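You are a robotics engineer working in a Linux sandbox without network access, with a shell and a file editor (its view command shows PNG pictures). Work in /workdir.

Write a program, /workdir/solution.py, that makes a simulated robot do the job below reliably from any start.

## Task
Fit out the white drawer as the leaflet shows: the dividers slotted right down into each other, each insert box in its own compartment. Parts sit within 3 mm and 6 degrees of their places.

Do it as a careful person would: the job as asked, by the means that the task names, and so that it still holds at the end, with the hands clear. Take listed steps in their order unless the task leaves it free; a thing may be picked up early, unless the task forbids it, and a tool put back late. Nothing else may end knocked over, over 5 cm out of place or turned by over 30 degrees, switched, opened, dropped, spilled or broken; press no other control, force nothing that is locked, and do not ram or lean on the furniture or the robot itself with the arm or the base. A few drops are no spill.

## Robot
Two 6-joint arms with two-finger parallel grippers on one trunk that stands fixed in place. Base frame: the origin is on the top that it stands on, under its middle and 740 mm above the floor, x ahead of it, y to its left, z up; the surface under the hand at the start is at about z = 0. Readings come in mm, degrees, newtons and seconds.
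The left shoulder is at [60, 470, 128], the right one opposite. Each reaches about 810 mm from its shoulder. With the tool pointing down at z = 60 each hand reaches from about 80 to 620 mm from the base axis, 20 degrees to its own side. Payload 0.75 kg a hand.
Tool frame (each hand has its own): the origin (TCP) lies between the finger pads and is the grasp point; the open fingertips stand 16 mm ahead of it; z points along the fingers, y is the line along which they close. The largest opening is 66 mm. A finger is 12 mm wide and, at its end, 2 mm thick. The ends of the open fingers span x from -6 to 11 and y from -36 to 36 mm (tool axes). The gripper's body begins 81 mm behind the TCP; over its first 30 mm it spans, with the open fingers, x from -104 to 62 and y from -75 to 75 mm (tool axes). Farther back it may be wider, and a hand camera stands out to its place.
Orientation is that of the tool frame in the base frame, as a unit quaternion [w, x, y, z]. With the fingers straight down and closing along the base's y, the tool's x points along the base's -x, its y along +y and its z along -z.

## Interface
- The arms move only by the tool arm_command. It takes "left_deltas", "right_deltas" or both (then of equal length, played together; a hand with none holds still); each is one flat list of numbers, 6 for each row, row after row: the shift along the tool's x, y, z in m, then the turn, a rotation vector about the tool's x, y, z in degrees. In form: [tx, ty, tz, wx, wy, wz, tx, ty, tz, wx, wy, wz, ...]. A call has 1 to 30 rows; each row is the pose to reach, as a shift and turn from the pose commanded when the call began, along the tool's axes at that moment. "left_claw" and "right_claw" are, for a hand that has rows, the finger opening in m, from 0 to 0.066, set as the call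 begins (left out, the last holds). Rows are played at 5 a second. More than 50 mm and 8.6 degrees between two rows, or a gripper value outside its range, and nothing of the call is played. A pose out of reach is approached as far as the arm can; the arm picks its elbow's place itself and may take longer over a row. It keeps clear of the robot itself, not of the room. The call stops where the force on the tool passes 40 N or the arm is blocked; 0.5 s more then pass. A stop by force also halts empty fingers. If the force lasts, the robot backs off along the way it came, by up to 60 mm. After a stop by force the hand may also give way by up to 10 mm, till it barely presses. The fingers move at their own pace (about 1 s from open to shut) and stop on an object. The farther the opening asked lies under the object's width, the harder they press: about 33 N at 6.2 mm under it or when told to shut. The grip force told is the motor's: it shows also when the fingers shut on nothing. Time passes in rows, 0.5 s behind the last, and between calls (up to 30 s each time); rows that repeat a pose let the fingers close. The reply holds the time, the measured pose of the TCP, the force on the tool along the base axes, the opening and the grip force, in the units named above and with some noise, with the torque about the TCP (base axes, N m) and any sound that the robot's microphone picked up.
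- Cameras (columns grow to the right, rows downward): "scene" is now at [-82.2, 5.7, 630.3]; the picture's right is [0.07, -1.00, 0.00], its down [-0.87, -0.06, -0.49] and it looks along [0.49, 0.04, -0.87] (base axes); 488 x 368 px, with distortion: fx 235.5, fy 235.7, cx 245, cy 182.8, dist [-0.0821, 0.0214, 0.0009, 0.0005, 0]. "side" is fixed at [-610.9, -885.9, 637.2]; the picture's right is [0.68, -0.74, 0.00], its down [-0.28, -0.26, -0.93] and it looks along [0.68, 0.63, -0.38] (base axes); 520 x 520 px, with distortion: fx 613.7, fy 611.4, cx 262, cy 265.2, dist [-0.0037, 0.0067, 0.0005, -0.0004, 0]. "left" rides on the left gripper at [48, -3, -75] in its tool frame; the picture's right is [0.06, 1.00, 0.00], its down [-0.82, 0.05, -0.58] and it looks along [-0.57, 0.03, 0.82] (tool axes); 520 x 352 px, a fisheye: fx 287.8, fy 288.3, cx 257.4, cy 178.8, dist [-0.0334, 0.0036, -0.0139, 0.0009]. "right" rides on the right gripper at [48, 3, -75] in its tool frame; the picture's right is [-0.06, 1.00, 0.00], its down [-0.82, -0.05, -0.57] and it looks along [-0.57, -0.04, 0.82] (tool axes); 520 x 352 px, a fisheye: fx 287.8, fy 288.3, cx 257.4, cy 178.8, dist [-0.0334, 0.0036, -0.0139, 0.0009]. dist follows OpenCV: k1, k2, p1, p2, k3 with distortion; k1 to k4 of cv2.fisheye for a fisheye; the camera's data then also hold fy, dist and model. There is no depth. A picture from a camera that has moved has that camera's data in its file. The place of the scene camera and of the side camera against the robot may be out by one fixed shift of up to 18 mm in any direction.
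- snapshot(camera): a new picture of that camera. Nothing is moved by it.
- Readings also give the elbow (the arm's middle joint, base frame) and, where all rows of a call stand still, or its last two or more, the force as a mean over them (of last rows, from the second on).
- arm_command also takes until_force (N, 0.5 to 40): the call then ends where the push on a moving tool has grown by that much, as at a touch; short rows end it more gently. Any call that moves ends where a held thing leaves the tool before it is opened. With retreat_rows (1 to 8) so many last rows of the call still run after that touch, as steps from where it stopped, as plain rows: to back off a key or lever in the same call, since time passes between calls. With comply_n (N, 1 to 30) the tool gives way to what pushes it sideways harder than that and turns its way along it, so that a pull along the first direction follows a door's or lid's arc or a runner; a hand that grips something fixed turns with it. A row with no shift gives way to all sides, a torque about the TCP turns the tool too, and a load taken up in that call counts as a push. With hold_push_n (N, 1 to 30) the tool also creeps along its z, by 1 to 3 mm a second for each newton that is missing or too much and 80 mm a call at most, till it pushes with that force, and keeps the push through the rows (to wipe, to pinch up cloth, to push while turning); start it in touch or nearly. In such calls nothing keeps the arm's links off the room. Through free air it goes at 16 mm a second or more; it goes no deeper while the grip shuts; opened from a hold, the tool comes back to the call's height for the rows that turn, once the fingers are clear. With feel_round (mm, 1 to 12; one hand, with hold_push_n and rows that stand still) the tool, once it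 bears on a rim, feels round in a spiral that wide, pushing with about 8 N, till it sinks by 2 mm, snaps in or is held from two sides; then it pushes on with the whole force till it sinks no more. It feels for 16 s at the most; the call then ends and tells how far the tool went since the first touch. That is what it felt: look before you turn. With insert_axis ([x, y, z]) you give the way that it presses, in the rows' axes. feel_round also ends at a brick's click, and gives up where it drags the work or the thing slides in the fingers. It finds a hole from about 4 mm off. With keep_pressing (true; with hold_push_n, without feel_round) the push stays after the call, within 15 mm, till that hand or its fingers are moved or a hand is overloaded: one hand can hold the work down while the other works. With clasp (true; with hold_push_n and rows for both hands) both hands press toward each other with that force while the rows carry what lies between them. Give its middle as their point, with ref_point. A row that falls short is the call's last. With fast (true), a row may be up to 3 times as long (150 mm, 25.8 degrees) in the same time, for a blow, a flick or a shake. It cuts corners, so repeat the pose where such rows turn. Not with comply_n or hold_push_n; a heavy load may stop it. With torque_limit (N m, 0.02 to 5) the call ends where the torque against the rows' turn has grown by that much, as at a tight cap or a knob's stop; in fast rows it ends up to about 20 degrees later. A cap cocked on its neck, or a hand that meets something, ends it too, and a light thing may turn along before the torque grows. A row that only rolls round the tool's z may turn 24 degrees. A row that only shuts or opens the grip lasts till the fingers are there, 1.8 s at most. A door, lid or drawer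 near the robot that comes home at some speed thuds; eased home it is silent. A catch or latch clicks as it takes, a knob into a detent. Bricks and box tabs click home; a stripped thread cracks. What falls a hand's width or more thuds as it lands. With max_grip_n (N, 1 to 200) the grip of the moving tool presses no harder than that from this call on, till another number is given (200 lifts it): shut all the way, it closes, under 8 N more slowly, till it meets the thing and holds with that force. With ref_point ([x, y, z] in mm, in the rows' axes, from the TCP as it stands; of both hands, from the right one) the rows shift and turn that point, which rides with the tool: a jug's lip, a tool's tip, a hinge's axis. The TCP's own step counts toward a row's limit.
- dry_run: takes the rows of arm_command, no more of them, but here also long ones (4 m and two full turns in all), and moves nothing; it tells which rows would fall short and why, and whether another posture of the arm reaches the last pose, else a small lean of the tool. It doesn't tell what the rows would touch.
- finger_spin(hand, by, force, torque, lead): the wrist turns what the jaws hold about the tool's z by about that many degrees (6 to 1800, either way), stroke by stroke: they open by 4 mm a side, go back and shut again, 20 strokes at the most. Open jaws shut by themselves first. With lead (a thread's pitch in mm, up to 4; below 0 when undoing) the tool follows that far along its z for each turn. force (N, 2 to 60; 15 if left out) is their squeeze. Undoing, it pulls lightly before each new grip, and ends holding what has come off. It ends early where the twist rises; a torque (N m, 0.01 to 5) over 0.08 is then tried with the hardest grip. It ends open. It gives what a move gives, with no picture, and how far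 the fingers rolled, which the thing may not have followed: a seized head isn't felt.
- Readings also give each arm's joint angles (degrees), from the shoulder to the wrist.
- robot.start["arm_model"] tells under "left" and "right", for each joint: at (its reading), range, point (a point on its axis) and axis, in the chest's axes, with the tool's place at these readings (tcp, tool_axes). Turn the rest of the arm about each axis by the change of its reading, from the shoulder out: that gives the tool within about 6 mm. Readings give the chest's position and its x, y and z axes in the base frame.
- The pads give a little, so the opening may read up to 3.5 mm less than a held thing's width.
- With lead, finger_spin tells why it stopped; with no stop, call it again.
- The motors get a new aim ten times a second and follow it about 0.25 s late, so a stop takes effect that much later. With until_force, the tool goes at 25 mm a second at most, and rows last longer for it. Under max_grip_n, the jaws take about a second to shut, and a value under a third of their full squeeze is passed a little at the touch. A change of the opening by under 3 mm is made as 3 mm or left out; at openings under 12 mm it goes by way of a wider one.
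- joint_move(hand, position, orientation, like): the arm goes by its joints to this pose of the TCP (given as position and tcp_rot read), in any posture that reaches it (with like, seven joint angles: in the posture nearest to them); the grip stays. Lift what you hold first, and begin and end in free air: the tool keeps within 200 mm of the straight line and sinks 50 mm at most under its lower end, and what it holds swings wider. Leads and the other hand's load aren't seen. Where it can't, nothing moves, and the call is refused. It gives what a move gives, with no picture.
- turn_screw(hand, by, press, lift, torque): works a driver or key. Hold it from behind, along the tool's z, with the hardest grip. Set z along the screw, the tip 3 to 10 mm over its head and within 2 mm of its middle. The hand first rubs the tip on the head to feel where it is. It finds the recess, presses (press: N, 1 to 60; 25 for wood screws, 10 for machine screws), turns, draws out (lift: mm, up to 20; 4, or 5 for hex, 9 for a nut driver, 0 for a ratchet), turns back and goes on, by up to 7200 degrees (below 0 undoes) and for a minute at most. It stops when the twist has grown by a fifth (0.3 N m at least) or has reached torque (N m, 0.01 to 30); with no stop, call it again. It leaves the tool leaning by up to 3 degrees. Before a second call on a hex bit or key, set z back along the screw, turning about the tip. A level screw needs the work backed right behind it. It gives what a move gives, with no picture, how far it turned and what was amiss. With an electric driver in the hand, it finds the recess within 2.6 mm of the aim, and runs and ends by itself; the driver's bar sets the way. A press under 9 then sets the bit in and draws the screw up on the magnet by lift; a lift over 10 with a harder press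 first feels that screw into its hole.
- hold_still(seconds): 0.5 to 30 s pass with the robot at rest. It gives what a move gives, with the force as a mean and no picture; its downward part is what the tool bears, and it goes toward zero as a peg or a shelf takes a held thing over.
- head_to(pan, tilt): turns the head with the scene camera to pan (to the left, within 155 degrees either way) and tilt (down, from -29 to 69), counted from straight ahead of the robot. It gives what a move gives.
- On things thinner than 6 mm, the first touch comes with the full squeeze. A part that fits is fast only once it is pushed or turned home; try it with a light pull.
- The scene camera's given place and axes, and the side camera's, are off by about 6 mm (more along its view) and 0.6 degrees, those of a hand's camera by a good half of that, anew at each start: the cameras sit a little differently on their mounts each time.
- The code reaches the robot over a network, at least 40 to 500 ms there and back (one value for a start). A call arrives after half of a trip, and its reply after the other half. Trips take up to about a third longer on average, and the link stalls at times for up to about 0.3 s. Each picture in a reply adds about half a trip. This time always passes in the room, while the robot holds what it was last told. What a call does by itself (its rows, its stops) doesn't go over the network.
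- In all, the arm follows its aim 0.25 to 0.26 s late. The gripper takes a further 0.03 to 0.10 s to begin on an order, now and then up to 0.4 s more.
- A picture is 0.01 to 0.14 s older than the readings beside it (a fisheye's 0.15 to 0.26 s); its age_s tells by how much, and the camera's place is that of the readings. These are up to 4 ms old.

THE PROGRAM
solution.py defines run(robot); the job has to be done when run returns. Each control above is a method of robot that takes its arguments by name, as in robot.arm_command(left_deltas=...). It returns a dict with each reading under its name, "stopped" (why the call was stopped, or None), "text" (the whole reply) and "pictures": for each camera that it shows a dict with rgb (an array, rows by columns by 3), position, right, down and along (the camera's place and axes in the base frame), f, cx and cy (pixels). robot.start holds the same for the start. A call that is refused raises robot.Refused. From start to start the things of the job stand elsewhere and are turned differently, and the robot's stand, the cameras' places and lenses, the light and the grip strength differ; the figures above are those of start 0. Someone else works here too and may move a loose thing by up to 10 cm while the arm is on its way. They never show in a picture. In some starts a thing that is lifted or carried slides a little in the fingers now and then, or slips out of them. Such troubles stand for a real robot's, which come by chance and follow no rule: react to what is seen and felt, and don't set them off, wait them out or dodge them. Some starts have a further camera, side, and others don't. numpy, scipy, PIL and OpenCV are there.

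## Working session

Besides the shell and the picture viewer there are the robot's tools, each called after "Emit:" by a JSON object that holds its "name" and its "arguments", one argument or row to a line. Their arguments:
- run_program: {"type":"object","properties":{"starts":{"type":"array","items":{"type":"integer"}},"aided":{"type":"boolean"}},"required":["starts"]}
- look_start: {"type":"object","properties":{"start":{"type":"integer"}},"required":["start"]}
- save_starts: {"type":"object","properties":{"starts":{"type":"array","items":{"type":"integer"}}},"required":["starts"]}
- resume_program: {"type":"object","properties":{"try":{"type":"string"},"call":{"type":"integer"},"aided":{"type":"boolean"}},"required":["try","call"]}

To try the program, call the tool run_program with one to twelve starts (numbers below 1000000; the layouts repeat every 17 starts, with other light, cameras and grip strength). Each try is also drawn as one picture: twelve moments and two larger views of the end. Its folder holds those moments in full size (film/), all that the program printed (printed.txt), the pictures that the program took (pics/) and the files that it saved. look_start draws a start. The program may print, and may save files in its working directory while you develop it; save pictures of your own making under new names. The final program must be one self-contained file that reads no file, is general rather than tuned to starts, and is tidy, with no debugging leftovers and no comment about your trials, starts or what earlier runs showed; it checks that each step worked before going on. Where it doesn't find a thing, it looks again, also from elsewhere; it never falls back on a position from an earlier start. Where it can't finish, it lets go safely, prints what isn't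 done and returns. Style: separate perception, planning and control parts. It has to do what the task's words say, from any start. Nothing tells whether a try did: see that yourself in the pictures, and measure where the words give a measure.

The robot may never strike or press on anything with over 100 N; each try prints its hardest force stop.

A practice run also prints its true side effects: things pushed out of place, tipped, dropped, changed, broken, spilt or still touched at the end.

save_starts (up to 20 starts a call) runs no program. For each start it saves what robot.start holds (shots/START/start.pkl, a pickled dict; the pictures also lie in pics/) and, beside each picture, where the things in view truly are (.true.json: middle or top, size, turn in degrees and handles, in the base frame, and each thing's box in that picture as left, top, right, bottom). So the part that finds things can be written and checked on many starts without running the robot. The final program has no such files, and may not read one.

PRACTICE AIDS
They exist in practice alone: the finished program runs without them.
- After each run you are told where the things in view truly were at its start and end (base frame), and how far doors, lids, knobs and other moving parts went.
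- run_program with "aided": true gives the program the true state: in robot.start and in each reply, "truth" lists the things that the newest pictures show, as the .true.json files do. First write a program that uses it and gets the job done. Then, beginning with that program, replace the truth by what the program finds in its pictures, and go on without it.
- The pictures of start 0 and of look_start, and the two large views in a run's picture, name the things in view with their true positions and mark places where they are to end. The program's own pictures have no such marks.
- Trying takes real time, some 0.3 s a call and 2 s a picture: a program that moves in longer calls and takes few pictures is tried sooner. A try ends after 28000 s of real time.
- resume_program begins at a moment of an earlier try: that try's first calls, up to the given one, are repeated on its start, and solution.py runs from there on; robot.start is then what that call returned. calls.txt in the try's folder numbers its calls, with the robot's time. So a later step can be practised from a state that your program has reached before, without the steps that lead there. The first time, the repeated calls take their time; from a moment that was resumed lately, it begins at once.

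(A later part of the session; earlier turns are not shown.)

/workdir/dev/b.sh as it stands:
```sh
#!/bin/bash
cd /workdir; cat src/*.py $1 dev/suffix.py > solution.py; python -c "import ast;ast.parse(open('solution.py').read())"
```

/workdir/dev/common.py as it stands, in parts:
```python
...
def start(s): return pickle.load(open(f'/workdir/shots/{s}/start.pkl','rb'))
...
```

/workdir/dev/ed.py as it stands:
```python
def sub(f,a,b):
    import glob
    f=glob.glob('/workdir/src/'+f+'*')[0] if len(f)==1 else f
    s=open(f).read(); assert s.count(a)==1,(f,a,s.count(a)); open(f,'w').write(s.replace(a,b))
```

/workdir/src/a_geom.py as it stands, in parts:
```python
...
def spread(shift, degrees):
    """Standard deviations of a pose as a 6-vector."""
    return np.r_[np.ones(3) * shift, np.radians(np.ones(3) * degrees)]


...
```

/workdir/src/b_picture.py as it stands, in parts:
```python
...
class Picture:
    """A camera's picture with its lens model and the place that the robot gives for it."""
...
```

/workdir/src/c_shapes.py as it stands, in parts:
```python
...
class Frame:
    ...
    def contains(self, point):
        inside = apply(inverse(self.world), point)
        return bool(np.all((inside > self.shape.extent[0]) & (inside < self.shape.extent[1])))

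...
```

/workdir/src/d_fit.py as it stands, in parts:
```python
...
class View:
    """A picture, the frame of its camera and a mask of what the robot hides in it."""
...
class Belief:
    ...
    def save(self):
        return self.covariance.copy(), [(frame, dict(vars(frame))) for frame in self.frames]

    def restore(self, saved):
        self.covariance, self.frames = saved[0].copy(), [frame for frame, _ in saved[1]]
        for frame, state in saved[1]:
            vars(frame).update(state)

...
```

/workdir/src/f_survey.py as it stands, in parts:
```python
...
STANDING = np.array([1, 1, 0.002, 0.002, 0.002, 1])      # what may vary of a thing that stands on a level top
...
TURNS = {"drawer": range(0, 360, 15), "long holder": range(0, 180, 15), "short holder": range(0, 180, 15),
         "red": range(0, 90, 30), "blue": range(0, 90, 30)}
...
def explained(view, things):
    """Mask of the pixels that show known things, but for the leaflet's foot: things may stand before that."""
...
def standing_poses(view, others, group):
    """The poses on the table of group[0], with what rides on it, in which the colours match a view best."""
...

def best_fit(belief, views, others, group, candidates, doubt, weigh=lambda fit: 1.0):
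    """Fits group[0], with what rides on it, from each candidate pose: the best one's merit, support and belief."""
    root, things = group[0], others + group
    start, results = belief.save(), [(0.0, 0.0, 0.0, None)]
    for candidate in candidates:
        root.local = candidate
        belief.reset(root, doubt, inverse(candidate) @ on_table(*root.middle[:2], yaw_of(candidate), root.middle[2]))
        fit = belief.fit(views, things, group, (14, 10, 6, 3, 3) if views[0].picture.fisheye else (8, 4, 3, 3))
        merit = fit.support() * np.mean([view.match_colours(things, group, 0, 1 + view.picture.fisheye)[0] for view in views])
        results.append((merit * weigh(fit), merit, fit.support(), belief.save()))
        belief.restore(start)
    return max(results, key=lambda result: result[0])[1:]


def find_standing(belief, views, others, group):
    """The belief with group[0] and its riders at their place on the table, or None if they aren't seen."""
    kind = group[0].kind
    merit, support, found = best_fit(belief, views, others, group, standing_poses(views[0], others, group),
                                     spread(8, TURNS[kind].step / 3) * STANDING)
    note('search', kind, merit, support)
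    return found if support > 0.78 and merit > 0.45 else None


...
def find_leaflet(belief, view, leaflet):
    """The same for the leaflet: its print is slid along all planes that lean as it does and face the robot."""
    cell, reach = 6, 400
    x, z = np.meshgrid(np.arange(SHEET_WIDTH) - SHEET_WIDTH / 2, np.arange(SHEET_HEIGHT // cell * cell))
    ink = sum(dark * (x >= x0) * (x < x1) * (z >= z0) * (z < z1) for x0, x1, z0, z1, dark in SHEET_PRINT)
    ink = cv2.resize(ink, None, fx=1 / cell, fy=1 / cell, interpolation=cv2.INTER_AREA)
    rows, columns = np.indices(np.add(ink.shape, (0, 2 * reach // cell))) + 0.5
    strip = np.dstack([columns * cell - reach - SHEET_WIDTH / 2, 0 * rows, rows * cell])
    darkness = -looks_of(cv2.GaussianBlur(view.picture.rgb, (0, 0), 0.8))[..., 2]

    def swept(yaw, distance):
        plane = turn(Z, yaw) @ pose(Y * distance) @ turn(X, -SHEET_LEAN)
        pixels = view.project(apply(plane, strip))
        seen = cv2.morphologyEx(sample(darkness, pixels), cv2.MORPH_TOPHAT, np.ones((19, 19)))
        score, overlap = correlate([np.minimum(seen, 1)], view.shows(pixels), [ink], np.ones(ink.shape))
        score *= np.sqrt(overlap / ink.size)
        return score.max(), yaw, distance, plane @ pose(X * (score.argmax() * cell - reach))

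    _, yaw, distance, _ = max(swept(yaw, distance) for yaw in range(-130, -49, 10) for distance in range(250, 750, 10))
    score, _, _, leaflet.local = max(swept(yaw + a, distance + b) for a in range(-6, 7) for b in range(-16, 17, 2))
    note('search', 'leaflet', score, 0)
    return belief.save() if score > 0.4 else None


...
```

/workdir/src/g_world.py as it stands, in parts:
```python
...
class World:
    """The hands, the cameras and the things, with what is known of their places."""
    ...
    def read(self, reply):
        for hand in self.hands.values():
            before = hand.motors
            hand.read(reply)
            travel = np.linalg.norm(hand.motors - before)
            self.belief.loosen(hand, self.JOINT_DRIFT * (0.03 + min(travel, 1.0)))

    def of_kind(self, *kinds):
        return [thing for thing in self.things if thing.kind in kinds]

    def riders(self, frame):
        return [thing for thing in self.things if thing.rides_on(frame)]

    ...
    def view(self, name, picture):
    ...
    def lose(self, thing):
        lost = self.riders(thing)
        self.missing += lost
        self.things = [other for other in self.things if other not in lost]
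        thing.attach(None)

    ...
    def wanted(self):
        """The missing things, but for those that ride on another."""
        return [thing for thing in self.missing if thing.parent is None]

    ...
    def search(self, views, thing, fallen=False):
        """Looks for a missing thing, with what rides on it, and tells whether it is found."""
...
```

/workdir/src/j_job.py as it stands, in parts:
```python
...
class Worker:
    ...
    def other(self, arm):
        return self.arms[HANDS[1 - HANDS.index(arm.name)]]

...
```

View /workdir/view/m.png

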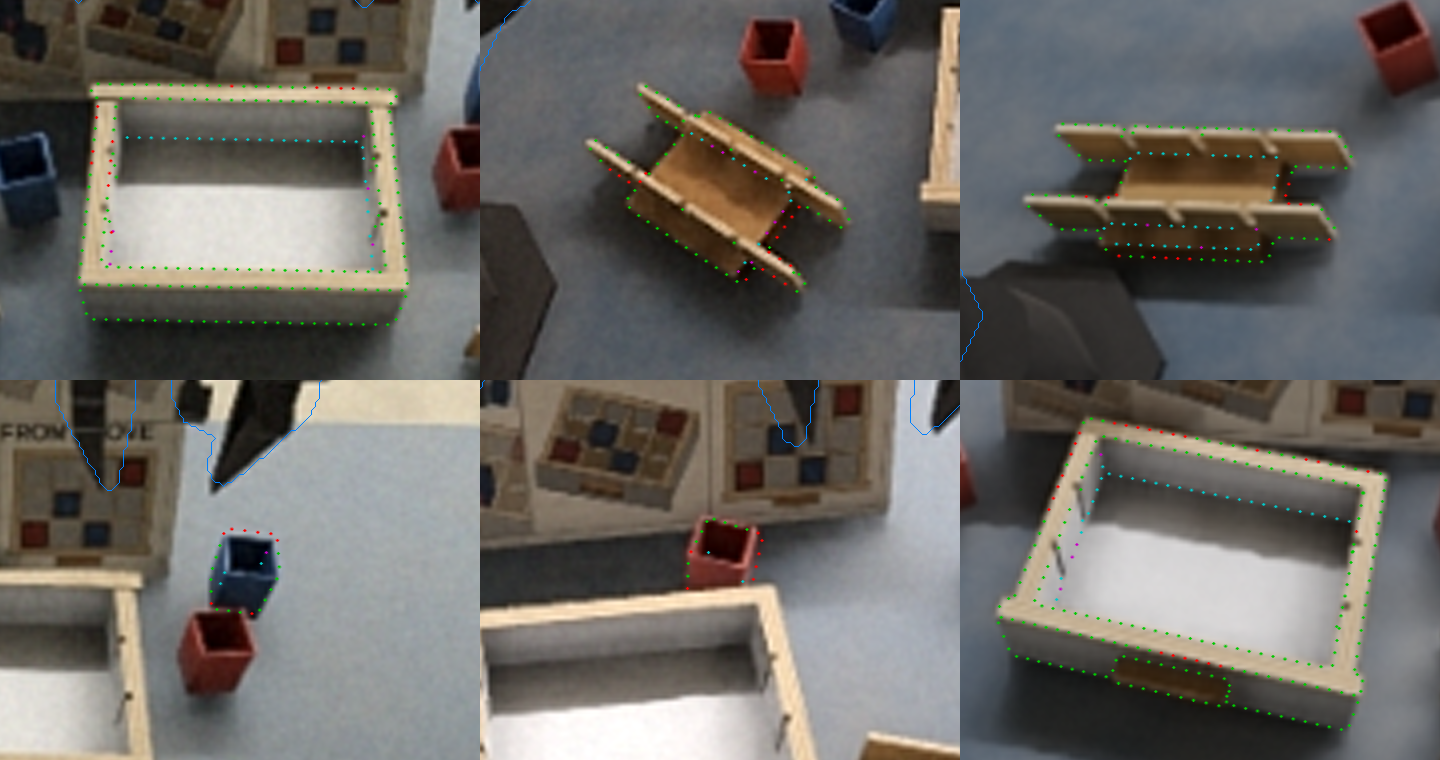

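```bash
cd /workdir && cat > dev/s11.py <<'E'
exec(open('/workdir/dev/replay.py').read())
def note(*a):
    if a[0]=='search': L.append('%s %.2f/%.2f'%(a[1][:2],a[2],a[3]))
for s in [int(a) for a in sys.argv[1:]]:
    st=start(s); W=World(st); v=W.view('scene',Picture(st['pictures']['scene'])); L=[]; t0=time.time()
    [W.search([v],t) for t in W.wanted()]; L.clear(); sv=W.belief.save(); th=list(W.things)
    for k in ['drawer','leaflet','long holder','short holder','red','blue']:
        W.belief.restore(sv); W.things=list(th); W.missing=[]
        if not W.of_kind(k): continue
        t=W.of_kind(k)[0]; m=cv2.dilate(explained(v,W.riders(t)),np.ones((7,7))); W.lose(t)
        W.search([View(v.picture,v.camera,v.hidden|m)],t)
    print(s,*L)
E
python - <<'E'
exec(open('dev/ed.py').read())
sub('f',"return found if support > 0.78 and merit > 0.45 else None","return found if support > 0.7 and merit > 0.35 else None")
E
(python dev/s11.py 105 116 117 123 136 138 100 101 > /tmp/a.txt &  python dev/s11.py 139 143 148 149 156 102 103 104 > /tmp/b.txt; wait); cat /tmp/a.txt /tmp/b.txt; dev/b.sh; timeout 300 python dev/mock.py 2 2>&1 | tail -3
```

```text
105 dr 0.43/0.69 le 0.36/0.00 lo 0.55/0.82 sh 0.15/0.26 re 0.79/0.97 bl 0.73/0.94
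116 dr 0.54/0.82 le 0.37/0.00 lo 0.30/0.59 sh 0.27/0.46 re 0.77/0.94 bl 0.18/0.29
117 dr 0.10/0.19 le 0.40/0.00 lo 0.18/0.40 sh 0.14/0.35 re 0.77/0.96 bl 0.45/0.75
123 dr 0.47/0.68 le 0.32/0.00 lo 0.31/0.75 sh 0.23/0.62 re 0.77/0.95 bl 0.68/0.93
136 dr 0.41/0.67 le 0.36/0.00 lo 0.42/0.74 sh 0.26/0.66 re 0.18/0.34 bl 0.64/0.91
138 dr 0.51/0.70 le 0.34/0.00 lo 0.37/0.62 sh 0.40/0.70 re 0.71/0.93 bl 0.66/0.91
100 dr 0.44/0.70 le 0.28/0.00 lo 0.42/0.88 sh 0.40/0.82 re 0.17/0.30 bl 0.74/0.91
101 dr 0.40/0.67 le 0.33/0.00 lo 0.27/0.57 sh 0.28/0.72 re 0.19/0.37 bl 0.28/0.39
139 dr 0.35/0.72 le 0.37/0.00 lo 0.27/0.81 sh 0.26/0.49 re 0.69/0.87 bl 0.64/0.90
143 dr 0.46/0.84 le 0.35/0.00 lo 0.33/0.74 sh 0.38/0.87 re 0.20/0.37 bl 0.57/0.86
148 dr 0.33/0.78 le 0.33/0.00 lo 0.55/0.84 sh 0.46/0.70 re 0.20/0.45 bl 0.14/0.30
149 dr 0.42/0.66 le 0.34/0.00 lo 0.16/0.43 sh 0.23/0.65 re 0.52/0.76 bl 0.74/0.95
156 dr 0.52/0.81 le 0.37/0.00 lo 0.39/0.73 sh 0.41/0.74 re 0.22/0.42 bl 0.71/0.93
102 dr 0.36/0.55 le 0.38/0.00 lo 0.29/0.56 sh 0.39/0.61 re 0.15/0.33 bl 0.77/0.96
103 dr 0.42/0.61 le 0.35/0.00 lo 0.30/0.56 sh 0.29/0.57 re 0.19/0.38 bl 0.77/0.95
104 dr 0.34/0.44 le 0.37/0.00 lo 0.35/0.68 sh 0.38/0.66 re 0.24/0.52 bl 0.27/0.48
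The drawer is fitted out.
2 t 503 calls 155 real 5 lookouts +++++++++
```

```bash
cd /workdir && python - <<'E'
exec(open('dev/ed.py').read())
sub('f','''    kind = group[0].kind
    merit, support, found = best_fit(belief, views, others, group, standing_poses(views[0], others, group),
                                     spread(8, TURNS[kind].step / 3) * STANDING)
    note('search', kind, merit, support)''','''    root = group[0]
    merit, support, found = best_fit(belief, views, others, group, standing_poses(views[0], others, group),
                                     spread(8, TURNS[root.kind].step / 3) * STANDING,
                                     lambda fit: not any(other.contains(root.middle) for other in others))
    note('search', root.kind, merit, support)''')
sub('f',"doubt, weigh=lambda fit: 1.0):","doubt, weigh):")
sub('f',"if score > 0.4 else","if score > 0.45 else")
E
(python dev/s11.py 105 116 117 123 > /tmp/a.txt &  python dev/s11.py 139 143 149 102 > /tmp/b.txt; wait); cat /tmp/a.txt /tmp/b.txt; dev/b.sh
```

```text
105 dr 0.28/0.50 le 0.36/0.00 lo 0.28/0.49 sh 0.13/0.44 re 0.20/0.42 bl 0.31/0.51
116 dr 0.54/0.82 le 0.37/0.00 lo 0.30/0.59 sh 0.27/0.46 re 0.18/0.41 bl 0.18/0.29
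117 dr 0.48/0.79 le 0.40/0.00 lo 0.20/0.47 sh 0.15/0.42 re 0.32/0.60 bl 0.13/0.26
123 dr 0.47/0.68 le 0.32/0.00 lo 0.31/0.75 sh 0.23/0.62 re 0.24/0.51 bl 0.26/0.40
139 dr 0.34/0.74 le 0.37/0.00 lo 0.26/0.81 sh 0.26/0.49 re 0.30/0.61 bl 0.29/0.50
143 dr 0.46/0.84 le 0.35/0.00 lo 0.33/0.74 sh 0.38/0.87 re 0.20/0.37 bl 0.10/0.23
149 dr 0.42/0.66 le 0.34/0.00 lo 0.15/0.66 sh 0.33/0.60 re 0.19/0.46 bl 0.28/0.49
102 dr 0.48/0.66 le 0.39/0.00 lo 0.29/0.53 sh 0.33/0.52 re 0.15/0.38 bl 0.15/0.28
```

Emit:
{"name": "run_program", "arguments": {
  "starts": [36,116,117,139,148,149],
  "aided": true
}}

```text
start 36: the program ran to its end; ended at 1374 s after 750 calls; force stops 0; side effects: dr cross2 is still touched; picture: runs/017_start36/film.png
truly, at the start (base frame, mm): white drawer middle [276.0, 54.0, 31.0], turned -106.0 degrees; long divider middle [243.0, 352.0, 29.0], turned -70.0 degrees; long divider middle [299.0, 372.0, 29.0], turned -70.0 degrees; short divider middle [160.0, -178.0, 29.0], turned -124.0 degrees; short divider middle [201.0, -206.0, 29.0], turned -124.0 degrees; short divider middle [242.0, -234.0, 29.0], turned -124.0 degrees; red insert box middle [461.0, 346.0, 30.0], turned -173.0 degrees; red insert box middle [455.0, -126.0, 30.0], turned 75.0 degrees; blue insert box middle [340.0, -206.0, 30.0], turned -160.0 degrees; blue insert box middle [427.0, 252.0, 30.0], turned 157.0 degrees; wide slotted holder middle [201.0, -206.0, 11.0], turned -124.0 degrees; leaflet middle [605.0, 34.0, 133.0], turned -90.0 degrees; short slotted holder middle [271.0, 362.0, 11.0], turned -70.0 degrees
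truly, at the end (base frame, mm): white drawer middle [278.0, 58.0, 31.0], turned -106.0 degrees; long divider middle [312.0, 143.0, 55.0], turned -105.0 degrees; long divider middle [259.0, 64.0, 32.0], turned -106.0 degrees; short divider middle [160.0, -178.0, 29.0], turned -124.0 degrees; short divider middle [271.0, 5.0, 32.0], turned 165.0 degrees; short divider middle [300.0, 103.0, 64.0], turned -16.0 degrees; red insert box middle [461.0, 346.0, 30.0], turned -173.0 degrees; red insert box middle [455.0, -126.0, 30.0], turned 75.0 degrees; blue insert box middle [340.0, -206.0, 30.0], turned -160.0 degrees; blue insert box middle [427.0, 252.0, 30.0], turned 157.0 degrees; leaflet middle [605.0, 34.0, 133.0], turned -90.0 degrees; wide slotted holder middle [202.0, -206.0, 11.0], turned -124.0 degrees; short slotted holder middle [270.0, 362.0, 11.0], turned -71.0 degrees
Trouble: the short divider is not seen where it should be
Trouble: the short divider does not go in
Trouble: the short divider is not seen where it should be
Trouble: the short divider does not go in
Trouble: the short divider does not go in
ool) for tool in tools], free, claw)
    ~~~~~~~~~~~^^^^^^^^^^^^^^^^^^^^^^^^^^^^^^^^^^^^^^^^^^^^^^^^^^
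  File "solution.py", line 1633, in follow
    self.send(aims + aims[-1:] * 2, claw)
    ~~~~~~~~~^^^^^^^^^^^^^^^^^^^^^^^^^^^^
  File "solution.py", line 1614, in send
    reply = self.robot.arm_command(**options)
  File "solution.py", line 2148, in f
    if _tm.time()-_N.setdefault('t0',_tm.time())>_N.get('limit',1800): raise RuntimeError('dev time limit')
                                                                       ^^^^^^^^^^^^^^^^^^^^^^^^^^^^^^^^^^^^
RuntimeError: dev time limit

start 116: the program ran to its end; ended at 1491 s after 622 calls; force stops 0; side effects: dr cross1 is still touched; picture: runs/017_start116/film.png
truly, at the start (base frame, mm): white drawer middle [260.0, -48.0, 31.0], turned -88.0 degrees; long divider middle [160.0, 263.0, 29.0], turned -115.0 degrees; long divider middle [214.0, 237.0, 29.0], turned -115.0 degrees; short divider middle [184.0, -284.0, 29.0], turned -83.0 degrees; short divider middle [234.0, -278.0, 29.0], turned -83.0 degrees; short divider middle [283.0, -272.0, 29.0], turned -83.0 degrees; red insert box middle [310.0, 227.0, 30.0], turned 1.0 degrees; red insert box middle [373.0, -237.0, 30.0], turned 114.0 degrees; blue insert box middle [449.0, -342.0, 30.0], turned 160.0 degrees; blue insert box middle [366.0, 153.0, 30.0], turned 66.0 degrees; wide slotted holder middle [234.0, -278.0, 11.0], turned -83.0 degrees; leaflet middle [533.0, -71.0, 133.0], turned -94.0 degrees; short slotted holder middle [187.0, 250.0, 11.0], turned -115.0 degrees
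truly, at the end (base frame, mm): white drawer middle [261.0, -55.0, 31.0], turned -87.0 degrees; long divider middle [296.0, -54.0, 32.0], turned -87.0 degrees; long divider middle [242.0, -56.0, 32.0], turned -87.0 degrees; short divider middle [272.0, -109.0, 32.0], turned -177.0 degrees; short divider middle [270.0, -104.0, 54.0], turned -177.0 degrees; short divider middle [283.0, -272.0, 29.0], turned -83.0 degrees; red insert box middle [310.0, 227.0, 30.0], turned 1.0 degrees; red insert box middle [373.0, -237.0, 30.0], turned 114.0 degrees; blue insert box middle [449.0, -342.0, 30.0], turned 160.0 degrees; blue insert box middle [366.0, 153.0, 30.0], turned 66.0 degrees; wide slotted holder middle [233.0, -278.0, 11.0], turned -83.0 degrees; leaflet middle [533.0, -71.0, 133.0], turned -94.0 degrees; short slotted holder middle [185.0, 251.0, 11.0], turned -116.0 degrees
Trouble: the short divider is not seen where it should be
Trouble: the short divider is not seen where it should be
Trouble: the short divider does not go in
Trouble: the short divider does not go in
Trouble: the short divider does not go in
lution.py", line 1707, in view
    return self.world.view(camera, self.picture(camera))
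                                   ~~~~~~~~~~~~^^^^^^^^
  File "solution.py", line 1704, in picture
    return Picture(self.robot.snapshot(camera=camera)["pictures"][camera])
                   ~~~~~~~~~~~~~~~~~~~^^^^^^^^^^^^^^^
  File "solution.py", line 2148, in f
    if _tm.time()-_N.setdefault('t0',_tm.time())>_N.get('limit',1800): raise RuntimeError('dev time limit')
                                                                       ^^^^^^^^^^^^^^^^^^^^^^^^^^^^^^^^^^^^
RuntimeError: dev time limit

start 117: the program ran to its end; ended at 462 s after 187 calls; force stops 0; side effects: none; picture: runs/017_start117/film.png
truly, at the start (base frame, mm): white drawer middle [330.0, -37.0, 31.0], turned 88.0 degrees; long divider middle [201.0, 257.0, 29.0], turned -72.0 degrees; long divider middle [258.0, 276.0, 29.0], turned -72.0 degrees; short divider middle [89.0, -269.0, 29.0], turned -96.0 degrees; short divider middle [138.0, -274.0, 29.0], turned -96.0 degrees; short divider middle [188.0, -279.0, 29.0], turned -96.0 degrees; red insert box middle [481.0, 274.0, 30.0], turned -86.0 degrees; red insert box middle [350.0, -227.0, 30.0], turned -86.0 degrees; blue insert box middle [430.0, -266.0, 30.0], turned 82.0 degrees; blue insert box middle [344.0, 138.0, 30.0], turned -76.0 degrees; leaflet middle [549.0, 0.0, 133.0], turned -90.0 degrees; short slotted holder middle [229.0, 267.0, 11.0], turned -72.0 degrees; wide slotted holder middle [138.0, -274.0, 11.0], turned -96.0 degrees
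truly, at the end (base frame, mm): white drawer middle [260.0, -28.0, 31.0], turned 88.0 degrees; long divider middle [202.0, 256.0, 29.0], turned -72.0 degrees; long divider middle [384.0, 394.0, 23.0], turned 1.0 degrees; short divider middle [89.0, -269.0, 29.0], turned -96.0 degrees; short divider middle [138.0, -274.0, 29.0], turned -96.0 degrees; short divider middle [188.0, -279.0, 29.0], turned -96.0 degrees; red insert box middle [481.0, 274.0, 30.0], turned -86.0 degrees; red insert box middle [350.0, -227.0, 30.0], turned -86.0 degrees; blue insert box middle [430.0, -266.0, 30.0], turned 82.0 degrees; blue insert box middle [344.0, 138.0, 30.0], turned -76.0 degrees; short slotted holder middle [231.0, 265.0, 11.0], turned -72.0 degrees; wide slotted holder middle [138.0, -274.0, 11.0], turned -96.0 degrees
Trouble: the left camera does not show its fingers
Trouble: stopped in row 8 (left hand): the held thing left the tool; the commanded pose is now the measured one
Trouble: the drawer is not seen where it should be
Trouble: the drawer is not seen where it should be
Trouble: the drawer is not seen where it should be
Trouble: the drawer is not seen where it should be
Trouble: the drawer is not seen where it should be
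Trouble: the drawer is not seen where it should be
Trouble: the drawer is not seen where it should be
Trouble: the drawer is not seen where it should be
Trouble: the drawer is not seen where it should be
Not done: 2 x long divider, 3 x short divider, 2 x red insert box, 2 x blue insert box

start 139: the program ran to its end; ended at 816 s after 368 calls; force stops 0; side effects: none; picture: runs/017_start139/film.png
truly, at the start (base frame, mm): white drawer middle [289.0, 36.0, 31.0], turned -99.0 degrees; long divider middle [199.0, 381.0, 29.0], turned -87.0 degrees; long divider middle [259.0, 384.0, 29.0], turned -87.0 degrees; short divider middle [158.0, -216.0, 29.0], turned -94.0 degrees; short divider middle [208.0, -220.0, 29.0], turned -94.0 degrees; short divider middle [258.0, -224.0, 29.0], turned -94.0 degrees; red insert box middle [362.0, 256.0, 30.0], turned -55.0 degrees; red insert box middle [352.0, -171.0, 30.0], turned -76.0 degrees; blue insert box middle [479.0, -281.0, 30.0], turned -38.0 degrees; blue insert box middle [532.0, 311.0, 30.0], turned -9.0 degrees; leaflet middle [533.0, 11.0, 133.0], turned -89.0 degrees; wide slotted holder middle [208.0, -220.0, 11.0], turned -94.0 degrees; short slotted holder middle [229.0, 382.0, 11.0], turned -87.0 degrees
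truly, at the end (base frame, mm): white drawer middle [289.0, 36.0, 31.0], turned -99.0 degrees; long divider middle [324.0, 31.0, 32.0], turned -99.0 degrees; long divider middle [270.0, 38.0, 32.0], turned -99.0 degrees; short divider middle [441.0, 398.0, 23.0], turned -2.0 degrees; short divider middle [297.0, 35.0, 32.0], turned 172.0 degrees; short divider middle [289.0, -18.0, 32.0], turned 172.0 degrees; red insert box middle [362.0, 256.0, 30.0], turned -55.0 degrees; red insert box middle [352.0, -171.0, 30.0], turned -76.0 degrees; blue insert box middle [479.0, -281.0, 30.0], turned -38.0 degrees; blue insert box middle [532.0, 311.0, 30.0], turned -9.0 degrees; short slotted holder middle [229.0, 383.0, 11.0], turned -87.0 degrees; wide slotted holder middle [206.0, -220.0, 11.0], turned -94.0 degrees
Trouble: the short divider is not seen where it should be
Trouble: there is no way to take a short divider to its place
Trouble: there is no way to take a short divider to its place
Trouble: there is no way to take a short divider to its place
Trouble: there is no way to take a short divider to its place
Trouble: there is no way to take a short divider to its place
Trouble: there is no way to take a short divider to its place
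Trouble: there is no way to take a short divider to its place
Trouble: there is no way to take a short divider to its place
Trouble: there is no way to take a short divider to its place
Trouble: there is no way to take a short divider to its place
Not done: 1 x short divider, 2 x red insert box, 2 x blue insert box

start 148: the program ran to its end; ended at 617 s after 349 calls; force stops 0; side effects: none; picture: runs/017_start148/film.png
truly, at the start (base frame, mm): white drawer middle [292.0, 22.0, 31.0], turned 93.0 degrees; long divider middle [225.0, 291.0, 29.0], turned -69.0 degrees; long divider middle [281.0, 312.0, 29.0], turned -69.0 degrees; short divider middle [181.0, -282.0, 29.0], turned -102.0 degrees; short divider middle [230.0, -292.0, 29.0], turned -102.0 degrees; short divider middle [279.0, -302.0, 29.0], turned -102.0 degrees; red insert box middle [393.0, 329.0, 30.0], turned 108.0 degrees; red insert box middle [355.0, -223.0, 30.0], turned 26.0 degrees; blue insert box middle [488.0, -337.0, 30.0], turned -87.0 degrees; blue insert box middle [407.0, 200.0, 30.0], turned -64.0 degrees; wide slotted holder middle [230.0, -292.0, 11.0], turned -102.0 degrees; short slotted holder middle [253.0, 302.0, 11.0], turned -69.0 degrees; leaflet middle [556.0, -8.0, 133.0], turned -91.0 degrees
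truly, at the end (base frame, mm): white drawer middle [293.0, 17.0, 31.0], turned 92.0 degrees; long divider middle [258.0, 17.0, 32.0], turned -88.0 degrees; long divider middle [312.0, 19.0, 32.0], turned -88.0 degrees; short divider middle [283.0, 72.0, 32.0], turned -177.0 degrees; short divider middle [285.0, 18.0, 32.0], turned -178.0 degrees; short divider middle [287.0, -36.0, 32.0], turned -178.0 degrees; red insert box middle [228.0, 96.0, 39.0], turned 2.0 degrees; red insert box middle [342.0, -60.0, 39.0], turned 2.0 degrees; blue insert box middle [286.0, -9.0, 39.0], turned 2.0 degrees; blue insert box middle [337.0, 46.0, 39.0], turned 2.0 degrees; short slotted holder middle [253.0, 302.0, 11.0], turned -69.0 degrees; wide slotted holder middle [228.0, -292.0, 11.0], turned -102.0 degrees
The drawer is fitted out.

start 149: the program ran to its end; ended at 901 s after 367 calls; force stops 0; side effects: none; picture: runs/017_start149/film.png
truly, at the start (base frame, mm): white drawer middle [292.0, -50.0, 31.0], turned -90.0 degrees; long divider middle [178.0, 249.0, 29.0], turned -91.0 degrees; long divider middle [238.0, 248.0, 29.0], turned -91.0 degrees; short divider middle [138.0, -255.0, 29.0], turned -108.0 degrees; short divider middle [186.0, -271.0, 29.0], turned -108.0 degrees; short divider middle [234.0, -286.0, 29.0], turned -108.0 degrees; red insert box middle [322.0, 292.0, 30.0], turned 21.0 degrees; red insert box middle [439.0, -137.0, 30.0], turned -113.0 degrees; blue insert box middle [446.0, -392.0, 30.0], turned -88.0 degrees; blue insert box middle [399.0, 167.0, 30.0], turned -64.0 degrees; short slotted holder middle [208.0, 248.0, 11.0], turned -91.0 degrees; wide slotted holder middle [186.0, -271.0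, 11.0], turned -108.0 degrees; leaflet middle [604.0, -91.0, 133.0], turned -89.0 degrees
truly, at the end (base frame, mm): white drawer middle [292.0, -50.0, 31.0], turned -90.0 degrees; long divider middle [326.0, -49.0, 32.0], turned -90.0 degrees; long divider middle [272.0, -49.0, 32.0], turned -90.0 degrees; short divider middle [300.0, -103.0, 32.0], turned -179.0 degrees; short divider middle [300.0, -48.0, 32.0], turned -180.0 degrees; short divider middle [299.0, 5.0, 32.0], turned -179.0 degrees; red insert box middle [322.0, 292.0, 30.0], turned 21.0 degrees; red insert box middle [439.0, -137.0, 30.0], turned -113.0 degrees; blue insert box middle [446.0, -392.0, 30.0], turned -88.0 degrees; blue insert box middle [399.0, 167.0, 30.0], turned -64.0 degrees; wide slotted holder middle [185.0, -271.0, 11.0], turned -108.0 degrees; short slotted holder middle [208.0, 248.0, 11.0], turned -90.0 degrees
Trouble: the short divider is not seen where it should be
Trouble: there is no way to take a short divider to its place
Trouble: there is no way to take a short divider to its place
Trouble: there is no way to take a short divider to its place
Trouble: there is no way to take a short divider to its place
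Trouble: there is no way to take a short divider to its place
Trouble: there is no way to take a short divider to its place
Trouble: there is no way to take a short divider to its place
Trouble: there is no way to take a short divider to its place
Trouble: there is no way to take a short divider to its place
Trouble: there is no way to take a short divider to its place
Not done: 1 x short divider, 2 x red insert box, 2 x blue insert box
```

```bash
cd /workdir && python dev/sum.py runs/017_start{36,116,117,139,148,149} | cut -c1-420 | awk '/^##/{n=0} {n++; if(n<10) print}'
```

```text
## runs/017_start36
[16 48s] long L s27 l0: <H2 .65/.82 .64/.81 .69/.83>aa <H5 .73/.81 .78/.84 .75/.82> <H9 .58/.79 .88/.90>.....| 37 14 -2/0 => 0.3 -0.1 -0.6 0.9 0.1 -0.1
[56 104s] long L s27 l0: <H16 .77/.86 .70/.78 .76/.82>aa <H19 .85/.81 .83/.80 .83/.80> <H20 .83/.79 .85/.80 .87/.81> <H21 .92/.76 .92/.77 .92/.75> <H22 .83/.77 .86/.78 .86/.78> <H23 .61/.73 .88/.81 .90/.82>..| 38/41 <H26 .81/.89 .81/.89 .80/.89> 18 <H27 .62/.77 .62/.77 .65/.77> -1 <H28 .73/.81 .74/.82 .73/.81> => -1.7 -0.5 1.0 -1.9 0.3 -0.1
[92 164s] short R s0 l0: <H29 .64/.72 .75/.75 .76/.75>aa <H32 .70/.81 .69/.81 .77/.83> <H35 .79/.68 .80/.69 .79/.69> <H36 .69/.76 .81/.78 .86/.78>.. <H37 .77/.76 .81/.76 .81/.76>. <H38 .84/.77 .83/.77 .82/.76>| <H39 .76/.76 .78/.76 .74/.76> 38 <H40 .68/.76 .69/.77 .85/.79> 17/19 <H41 .69/.76 .75/.77 .77/.77> -1 <H42 .61/.75 .72/.76 .61/.75> => -3.5 3.6 2.8 -0.8 0.1 0.7
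[132 232s] short L s0 l0: <H43 .58/.73 .75/.75 .64/.74> <H44 .09/.64 .73/.73 .32/.67>a <H45 .72/.72 .65/.71 .66/.71>a <H46 .85/.67 .83/.67 .86/.67> <H47 .80/.66 .82/.66 .64/.63> <H48 .93/.64 .93/.64 .93/.64> <H49 .84/.63 .84/.63 .84/.63> <H50 .72/.66 .63/.64 .63/.64>... <N51 .48/.64 .49/.64 .61/.66> {155 TROUBLE the short divider is not seen where it should be} <H53 .93/.67 .93/.66 .94/.67>
[166 305s] short L s1 l0: <H54 .81/.69 .80/.68 .80/.69> 47/92 <H55 .86/.64 .85/.63 .83/.63> <H56 .77/.62 .77/.63 .77/.63> <H57 .83/.63 .82/.63 .82/.63> <H58 .85/.65 .86/.65 .87/.65>... <H59 .69/.65 .70/.65 .70/.65>.. <H60 .68/.65 .68/.65 .67/.64>| <H61 .70/.63 .71/.63 .72/.64> 38 <H62 .68/.63 .66/.62 .65/.62> 35/38 w <H63 .72/.63 .73/.63 .73/.63> 37 w <H64 .70/.63 .69/.63 .69/.63> 37 w <H65 .66/.62 .68/.62 .67/.62> 3
[295 552s] short L s0 l18: <H95 .36/.65 .71/.69 .70/.69> <H96 .94/.57 .95/.57 .92/.57> <H97 .76/.55 .76/.55 .76/.55> <H98 .81/.64 .82/.64 .82/.64> <H99 .85/.61 .85/.61 .86/.61>... <H100 .65/.60 .64/.60 .63/.60>... <H101 .61/.60 .62/.60 .60/.60>| <H102 .71/.58 .71/.58 .75/.59> 35 <H103 .59/.60 .60/.60 .67/.60> 32/34 <H104 .66/.61 .68/.61 .75/.62> 33 w <H105 .68/.59 .70/.59 .71/.60> 32 w <H106 .68/.60 .71/.60 .74/.60> 
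[350 654s] short L s0 l21: <H112 .43/.65 .85/.69 .85/.69> <H113 .93/.58 .95/.58 .95/.58> <H114 .78/.56 .78/.56 .78/.56> <H115 .77/.56 .77/.56 .77/.56> <H116 .94/.60 .94/.60 .94/.60>... <H117 .78/.58 .77/.59 .77/.59>... <H118 .77/.59 .77/.59 .76/.59>| <H119 .73/.55 .76/.55 .77/.55> 38 <H120 .74/.56 .81/.56 .89/.56> 34 <H121 .80/.56 .79/.56 .80/.56> 31 <H122 .78/.55 .82/.56 .78/.55> 30 w <H123 .81/.56 .81/.56 .73/.56> 
[487 902s] short L HANDOVER <H155 .20/.61 .69/.65 .70/.65> <H156 .43/.77 .90/.88>
## runs/017_start116
 <H1 .59/.78 .59/.78 .59/.79>
[16 50s] long L s27 l0: <H2 .67/.81 .66/.81 .66/.81> <H3 .63/.84 .64/.84 .65/.84>a <H4 .79/.92 .77/.90 .76/.91>a <H6 .72/.85 .92/.94>. <H10 .81/.88 .83/.89>| 41 22 <H13 .80/.85 .73/.82 .76/.86> 2 <H14 .79/.85 .73/.82 .74/.85> -3/0 => 0.2 0.3 -0.9 0.9 0.2 -0.1
[54 124s] long L s27 l5: <H16 .75/.87 .74/.86 .72/.85> <H17 .65/.77 .73/.85 .76/.87>aa..| 40 19 <H27 .58/.81 .68/.84 .69/.84> -7/-3 <H28 .65/.84 .64/.84 .64/.84> => 1.5 0.7 -3.4 -0.3 -0.1 0.0
[90 196s] short R s0 l0:aa <H35 .72/.68 .72/.67 .72/.67>.| <H38 .82/.82 .80/.82 .81/.82> 37 <H39 .74/.77 .72/.77 .82/.78> 16/18 <H40 .70/.76 .67/.76 .69/.76> -2 <N41 .44/.75 .58/.75 .61/.75> {126 TROUBLE the short divider is not seen where it should be} <H42 .91/.79 .91/.78 .91/.79> <H44 .79/.74 .80/.74 .79/.74> <H46 .82/.77 .82/.77 .82/.77> <H48 .82/.78 .82/.78 .83/.78> <H50 .92/.78 .92/.78 .93/.79> <N56 .00/.89 .00
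[158 396s] short R s0 l0: <H64 .81/.88 .83/.88>aa <H66 .76/.87 .75/.86 .77/.87> <H69 .62/.60 .63/.59 .62/.60> <H70 .91/.76 .91/.76 .91/.77>.. <H71 .81/.78 .80/.78 .81/.78>| <N72 .49/.76 .56/.77 .64/.78> {184 TROUBLE the short divider is not seen where it should be} <H75 .76/.69 .73/.69 .73/.69> {197 ! found short [330.4 -26.8  38.3] 92.27 143.77} <H80 .71/.74 .71/.71 .71/.71>
[202 516s] short R s0 l3: <H81 .71/.81 .95/.82> <H82 .81/.83 .79/.83 .73/.82> <H84 .66/.61 .67/.61 .67/.62> <H85 .88/.75 .88/.75 .89/.75>... <H86 .50/.74 .71/.77 .68/.76>... <H87 .73/.77 .72/.77 .71/.77>.. <H88 .74/.76 .74/.76 .73/.76>| <H89 .66/.76 .67/.76 .66/.76> 44 <H90 .58/.76 .59/.75 .59/.75> 44 w <H91 .65/.76 .66/.76 .65/.76> 44 w <H92 .66/.76 .66/.76 .65/.76> 44 w <H93 .62/.76 .62/.76 .62/.76> 44 <H94 .86/.79
[325 795s] short R s1 l5: <H120 .74/.85 .70/.85 .80/.86> <H122 .67/.59 .66/.59 .66/.59> <H123 .86/.75 .88/.75 .89/.75>... <H124 .76/.76 .76/.76 .76/.76>| <H125 .59/.75 .59/.75 .58/.75> 44 <H126 .67/.76 .65/.76 .64/.77> 44 w <H127 .61/.77 .61/.77 .61/.77> 44 w <H128 .57/.77 .56/.76 .56/.76> 44 w <H129 .57/.76 .57/.76 .58/.77> 44 <H130 .86/.79 .87/.79 .87/.79>.. <H131 .74/.76 .75/.76 .75/.76>.. <H132 .78/.77 .78/.77 .7
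[445 1075s] short R s1 l9: <H157 .76/.84 .71/.84 .66/.84> <H159 .76/.67 .76/.66 .72/.61> <H160 .87/.78 .88/.78 .89/.78>. <H161 .83/.79 .82/.79 .84/.79>... <H162 .83/.80 .83/.80 .84/.80>| <H163 .80/.79 .80/.79 .78/.79> 45 <H164 .69/.78 .68/.79 .68/.79> 45 w <H165 .66/.79 .65/.78 .69/.79> 45 w <H166 .70/.78 .69/.78 .66/.78> 45 w <H167 .71/.78 .73/.79 .73/.78> 45 <H168 .87/.80 .87/.80 .87/.79>. <H169 .81/.80 .81/.80 .81
## runs/017_start117
 {5 TROUBLE the left camera does not show its fingers} <N0 .36/.47 .36/.49 .34/.48> <N1 .00/.46 .00/.49 .00/.45> <H2 .86/.46 .86/.48 .84/.49> <N3 .24/.74 .27/.74 .36/.77> <H4 .82/.71 .80/.69 .80/.69>
[23 59s] long L s27 l0: <H5 .87/.77 .86/.76 .87/.76>aa {31 STOP/SOUND stopped in row 8 (left hand): the held thing left the tool; the commanded pose is now the measured one None} {31 TROUBLE stopped in row 8 (left hand): the held thing left the tool; the commanded pose is now the measured one} <H8 .64/.87 .62/.86 .62/.86> {38 ! found long [258.1 289.5  28.4] 108.24 0.44} <N10 .36/.48 .38/.49 .36/.49> <N11 .00/.48 .00
[44 113s] long L s27 l0: <H15 .84/.76 .86/.77 .84/.77> <H16 .80/.85 .80/.85 .82/.85>aa <H19 .93/.81 .95/.82 .92/.81> <N20 .46/.55 .46/.55 .50/.58> {57 TROUBLE the drawer is not seen where it should be} <N21 .37/.52 .37/.52 .36/.52> <N22 .00/.53 .00/.51 .00/.52> <H23 .84/.51 .91/.56 .91/.56> <N24 .27/.75 .43/.81 .44/.81> <H25 .58/.75 .58/.73 .58/.75>
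[67 165s] long L s28 l3: <H26 .80/.76 .78/.76 .79/.76> 41/88 <H27 .83/.75 .92/.80 .91/.80> <N28 .48/.59 .47/.58 .48/.58> {71 TROUBLE the drawer is not seen where it should be} <N29 .41/.54 .40/.55 .40/.55> <N30 .00/.54 .00/.54 .00/.55> <H31 .89/.54 .95/.54 .96/.55> <N32 .43/.81 .42/.82 .42/.81> <H33 .66/.82 .66/.82 .66/.81>
[81 200s] long L s31 l8: 44/72 <H35 .90/.81 .92/.82 .91/.81> <H36 .55/.69 .60/.73 .57/.73> <N37 .35/.46 .34/.41 .37/.44> {87 TROUBLE the drawer is not seen where it should be} <N38 .43/.57 .43/.58 .44/.58> <N39 .00/.57 .00/.57 .00/.56> <H40 .92/.58 .90/.56 .88/.56> <N41 .41/.81 .43/.82 .41/.81> <H42 .58/.80 .58/.80 .58/.76>
[97 241s] long L s31 l8: <H43 .82/.81 .83/.83> <H44 .92/.80 .92/.80 .93/.81> <N45 .45/.59 .42/.58 .44/.61> {102 TROUBLE the drawer is not seen where it should be} <N46 .40/.55 .40/.55 .43/.57> <N47 .00/.56 .00/.55 .00/.55> <H48 .93/.55 .92/.55 .94/.56> <N49 .23/.74 .41/.80 .41/.80> <H50 .58/.73 .58/.75 .58/.74>
[111 274s] long L s30 l10: <H51 .81/.77 .85/.78 .78/.76> <H52 .88/.81 .89/.81 .93/.84> <H53 .60/.70 .59/.70 .57/.69> <N54 .42/.51 .43/.51 .42/.45> {118 TROUBLE the drawer is not seen where it should be} <N55 .42/.57 .43/.57 .45/.59> <N56 .00/.56 .00/.56 .00/.56> <H57 .92/.56 .90/.56 .91/.57> <N58 .40/.81 .46/.83 .42/.81> <H59 .66/.81 .66/.80 .66/.81>
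[128 317s] long L s30 l13: 51/60 <H61 .89/.79 .90/.80 .87/.79> <N62 .49/.63 .58/.70 .58/.70> {133 TROUBLE the drawer is not seen where it should be} <N63 .40/.56 .40/.55 .40/.56> <N64 .00/.55 .00/.55 .00/.56> <H65 .91/.55 .91/.56 .91/.56> <N66 .40/.80 .44/.82 .42/.81> <H67 .66/.81 .66/.81 .58/.81>
## runs/017_start139
[16 47s] long L s27 l0: <H2 .71/.84 .75/.84 .87/.88> <H3 .56/.73 .66/.80 .68/.81>aa <H5 .75/.83 .78/.84 .77/.82> <H6 .69/.80 .66/.79 .67/.78> <H9 .57/.82 .87/.92>....| 36/40 15 -2/0 => 0.8 0.1 -1.8 0.2 -0.9 -0.5
[55 103s] long L s27 l0: <H16 .71/.85 .63/.81 .65/.82> <H17 .75/.88 .78/.87 .79/.88>a <H18 .81/.90 .78/.88 .81/.90>aaa <H21 .68/.79 .66/.77 .66/.76> <H22 .96/.78 .93/.77 .88/.74> <H23 .74/.66 .72/.66 .75/.67>........| 40 23 <H31 .42/.73 .62/.81 .63/.81> 2 <H32 .65/.83 .65/.83 .64/.83> -2 <H33 .70/.83 .68/.81 .79/.85> => 1.0 0.4 -2.7 -0.1 -0.1 0.0
[108 175s] short R s0 l0: <H34 .73/.85 .81/.83 .79/.85> <H35 .80/.82 .86/.85>aa <H40 .68/.66 .69/.66 .68/.65> <H41 .88/.78 .89/.78 .89/.78>... <H42 .82/.77 .83/.77 .83/.77>| <H43 .86/.79 .86/.79 .86/.80> 33/40 <H44 .76/.78 .74/.78 .84/.79> 21 w <H45 .76/.78 .76/.78 .86/.79> 21 w <H46 .87/.79 .86/.79 .85/.79> 21 w <H47 .82/.77 .82/.77 .83/.77> 21 <H48 .82/.75 .81/.76 .88/.77>. <H49 .78/.77 .78/.77 .84/.78>| <H50 .86/.
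[168 281s] short R s0 l5: <H54 .81/.92 .82/.92> <H55 .74/.94 .73/.90 .86/.94>aaaaa <H63 .85/.76 .86/.76 .85/.76>.....| <H67 .81/.85 .81/.84 .87/.86> 37 <H68 .77/.84 .77/.84 .88/.86> 16/18 <H69 .74/.80 .75/.81 .78/.80> -2/0 <H70 .78/.80 .78/.80 .78/.80> => -0.5 -0.9 -1.3 0.6 0.0 0.7
[216 354s] short L s52 l20: <H72 .82/.94 .83/.94>aaa <H75 .71/.84 .66/.83 .81/.88> <H76 .69/.89 .65/.89 .73/.89> <H78 .76/.76 .76/.75 .78/.76> <N79 .48/.80 .49/.80 .54/.80> {236 TROUBLE the short divider is not seen where it should be} <H80 .99/.80 .99/.79 .99/.79> <H81 .79/.70 .78/.72 .80/.70>
[248 428s] short L REST {253 TROUBLE there is no way to take a short divider to its place} <H82 .86/.66 .86/.68 .85/.67> {259 ! found short [361.5   2.8  38. ] 81.86 150.39} <H85 .92/.80 .92/.79 .91/.78> {265 TROUBLE there is no way to take a short divider to its place} <H86 .87/.70 .87/.70 .87/.70> {271 ! found short [355.    2.3  41.7] 79.34 135.62} <H89 .92/.80 .92/.80 .92/.80> {277 TROUBLE there is no way to take
## runs/017_start148
[16 46s] long L s27 l0: <H2 .73/.85 .73/.85 .78/.85> <H3 .68/.79 .72/.82 .73/.83>aa <H8 .79/.84 .79/.84 .79/.84>..| 38 15 -2 => -0.7 -0.6 -0.9 0.1 0.1 0.0
[51 101s] long L s27 l0: <H15 .72/.85 .78/.87 .74/.86> <H16 .71/.84 .76/.85 .74/.85>a <H17 .74/.79 .81/.82 .78/.80>a <H18 .80/.86 .75/.84 .75/.83>a <H21 .87/.79 .87/.79 .87/.80>.| 39 <H26 .80/.88 .81/.88 .79/.88> 18 <H27 .57/.78 .67/.80 .61/.79> -3/0 <H28 .59/.81 .61/.81 .66/.84> => 0.0 0.8 -3.0 -0.1 0.1 0.2
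[88 162s] short R s0 l0: <H29 .77/.78 .71/.79 .74/.80> <H30 .80/.88 .79/.89 .86/.92>aaa <H36 .67/.65 .66/.65 .66/.65> <H37 .89/.78 .89/.77 .90/.78>... <H38 .85/.79 .86/.79 .87/.79>. <H39 .86/.80 .86/.80 .86/.80>| <H40 .72/.76 .72/.76 .72/.76> 38 <H41 .72/.75 .71/.76 .77/.77> 18 <H42 .61/.73 .73/.75 .84/.76> -2/1 <H43 .66/.74 .63/.74 .64/.74> => 1.1 -1.6 -1.4 0.4 0.1 -0.1
[131 234s] short R s0 l0: <H44 .70/.85 .77/.86 .76/.86> <H45 .81/.93 .80/.93 .80/.93>aa <H48 .95/.81 .93/.82 .94/.82> <H49 .92/.81 .91/.81 .91/.81> <H50 .79/.76 .79/.77 .79/.76> <H51 .89/.80 .90/.80 .90/.80>... <H52 .83/.81 .82/.81 .84/.81>| <H53 .74/.79 .76/.79 .75/.79> 37 <H54 .64/.74 .81/.76 .78/.76> 15 <H55 .72/.77 .75/.77 .75/.77> -2/0 <H56 .64/.73 .68/.73 .68/.73> => 1.1 -1.0 -1.7 0.5 -0.0 0.3
[169 303s] short R s52 l5:aa..| <H66 .80/.82 .80/.82 .80/.82> 36 <H67 .65/.83 .79/.85 .79/.85> 16 <H68 .62/.79 .65/.78 .66/.79> -2 <H69 .73/.79 .70/.79 .66/.79> => -1.0 -0.7 -1.8 0.5 0.1 -0.0
[206 368s] red L s0 l0:aa <H74 .77/.72 .76/.71 .80/.72> <H75 .68/.71 .68/.72 .64/.69> <H76 .75/.72 .75/.72 .75/.73> <H77 .79/.71 .83/.72 .83/.71>. <H78 .82/.72 .82/.72 .82/.71>| <H79 .82/.70 .82/.70 .87/.70> 40 <H80 .86/.71 .87/.71 .84/.71> 17 <H81 .84/.70 .85/.71 .85/.71> 2 <H82 .74/.70 .76/.72 .73/.71> => -0.5 0.5 -0.7 0.1 1.4 -0.1
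[242 434s] red R s0 l0: <H83 .97/.77 .97/.79 .98/.78>aa <H86 .95/.78 .93/.77 .92/.77> <H87 .78/.71 .80/.71 .80/.71> <H88 .75/.71 .73/.70 .72/.70> <H89 .64/.65 .61/.65 .62/.66> <H90 .84/.71 .81/.70 .81/.70>. <H91 .83/.68 .83/.68 .82/.68>| <H92 .69/.66 .68/.66 .67/.66> 41 <H93 .90/.71 .89/.70 .89/.71> 20 <H94 .83/.73 .83/.73 .84/.73> -1/1 <H95 .82/.70 .78/.70 .78/.69> => -0.8 0.6 -1.2 0.3 -0.6 0.1
[276 486s] blue R s0 l0: <H97 .81/.81 .84/.84>aa <H100 .94/.79 .92/.79 .92/.79> <H101 .78/.77 .77/.76 .77/.76> <H102 .76/.69 .76/.69 .76/.69> <H103 .96/.75 .97/.74 .97/.75>. <H104 .90/.76 .90/.76 .90/.76>| <H105 .87/.79 .87/.79 .87/.79> 40 <H106 .87/.79 .88/.78 .89/.79> 18 <H107 .92/.77 .87/.77 .86/.76> 0 <H108 .92/.74 .92/.74 .93/.74> => 0.4 -0.8 -1.5 0.3 -0.3 -0.5
## runs/017_start149
[16 52s] long L s27 l0:aa.| 39 18 -1 => -0.5 0.8 -0.7 1.9 0.1 -0.1
[51 116s] long L s27 l5: <H15 .58/.82 .64/.87 .64/.87> <H16 .73/.89 .72/.89 .75/.89>aa <H18 .80/.81 .76/.80 .80/.82> <H21 .88/.77 .88/.77 .88/.77>......| 39/41 19 <H27 .66/.78 .77/.81 .78/.81> -1 <H28 .60/.76 .61/.77 .63/.77> => -1.0 -0.1 0.6 -1.8 -0.1 -0.0
[94 194s] short R s0 l0: <H29 .80/.92 .84/.94> <H30 .80/.91 .80/.91 .78/.91>aa <H35 .84/.81 .83/.81 .82/.81>..| 36/38 <H39 .63/.81 .63/.81 .76/.83> 20/22 w <H40 .71/.82 .76/.82 .76/.82> 21 w <H41 .75/.83 .74/.82 .68/.81> 21 w <H42 .75/.83 .74/.83 .75/.83> 20.| 37 <H46 .75/.82 .77/.82 .77/.82> 21 w <H47 .75/.82 .73/.82 .75/.83> 21 w <H48 .76/.81 .75/.82 .75/.81> 21 w <H49 .74/.82 .77/.82 .76/.82> 21.| 37 <H53 .73/.82 
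[175 358s] short R s0 l0: <H56 .74/.87 .78/.88 .76/.89> <H57 .71/.92 .74/.93 .74/.93>aa <H61 .94/.82 .94/.82> <H62 .80/.75 .81/.75 .81/.75> <H63 .96/.82 .96/.82 .96/.81>. <H64 .93/.80 .92/.80 .92/.80>| <H65 .79/.79 .78/.79 .78/.79> 37 <H66 .64/.73 .70/.74 .74/.75> 19 <H67 .54/.71 .71/.73 .72/.73> -1 <H68 .60/.74 .67/.74 .66/.74> => -0.9 -0.5 -1.8 1.3 -0.2 -0.0
[211 437s] short R s0 l0: <H69 .79/.85 .77/.86 .78/.85> <H70 .79/.89 .74/.90 .80/.91>aa <H73 .95/.80 .95/.80 .95/.80> <H74 .97/.78 .97/.78 .97/.78> <H75 .81/.78 .79/.77 .79/.77> <H76 .92/.79 .92/.79 .92/.79>.. <H77 .95/.80 .97/.80 .97/.80>| <H78 .79/.77 .77/.78 .78/.77> 37 <H79 .63/.72 .64/.72 .74/.74> 17 <H80 .68/.70 .67/.69 .63/.69> -1 <H81 .69/.73 .74/.73 .66/.73> => 2.7 4.1 1.3 1.3 0.0 0.3
[248 516s] short L s0 l0: <N82 .47/.60 .47/.63 .51/.64> {252 TROUBLE the short divider is not seen where it should be} <H83 .79/.64 .79/.64 .78/.64> {258 ! found short [359.1 -22.8  39.7] 89.54 136.41} <H85 .78/.80 .78/.80 .78/.80> <H86 .89/.76 .89/.77 .89/.76> {263 TROUBLE there is no way to take a short divider to its place} <H87 .86/.67 .86/.67 .86/.67> {269 ! found short [357.6 -76.6  41.2] 89.81 131.17} <H90 .89
```

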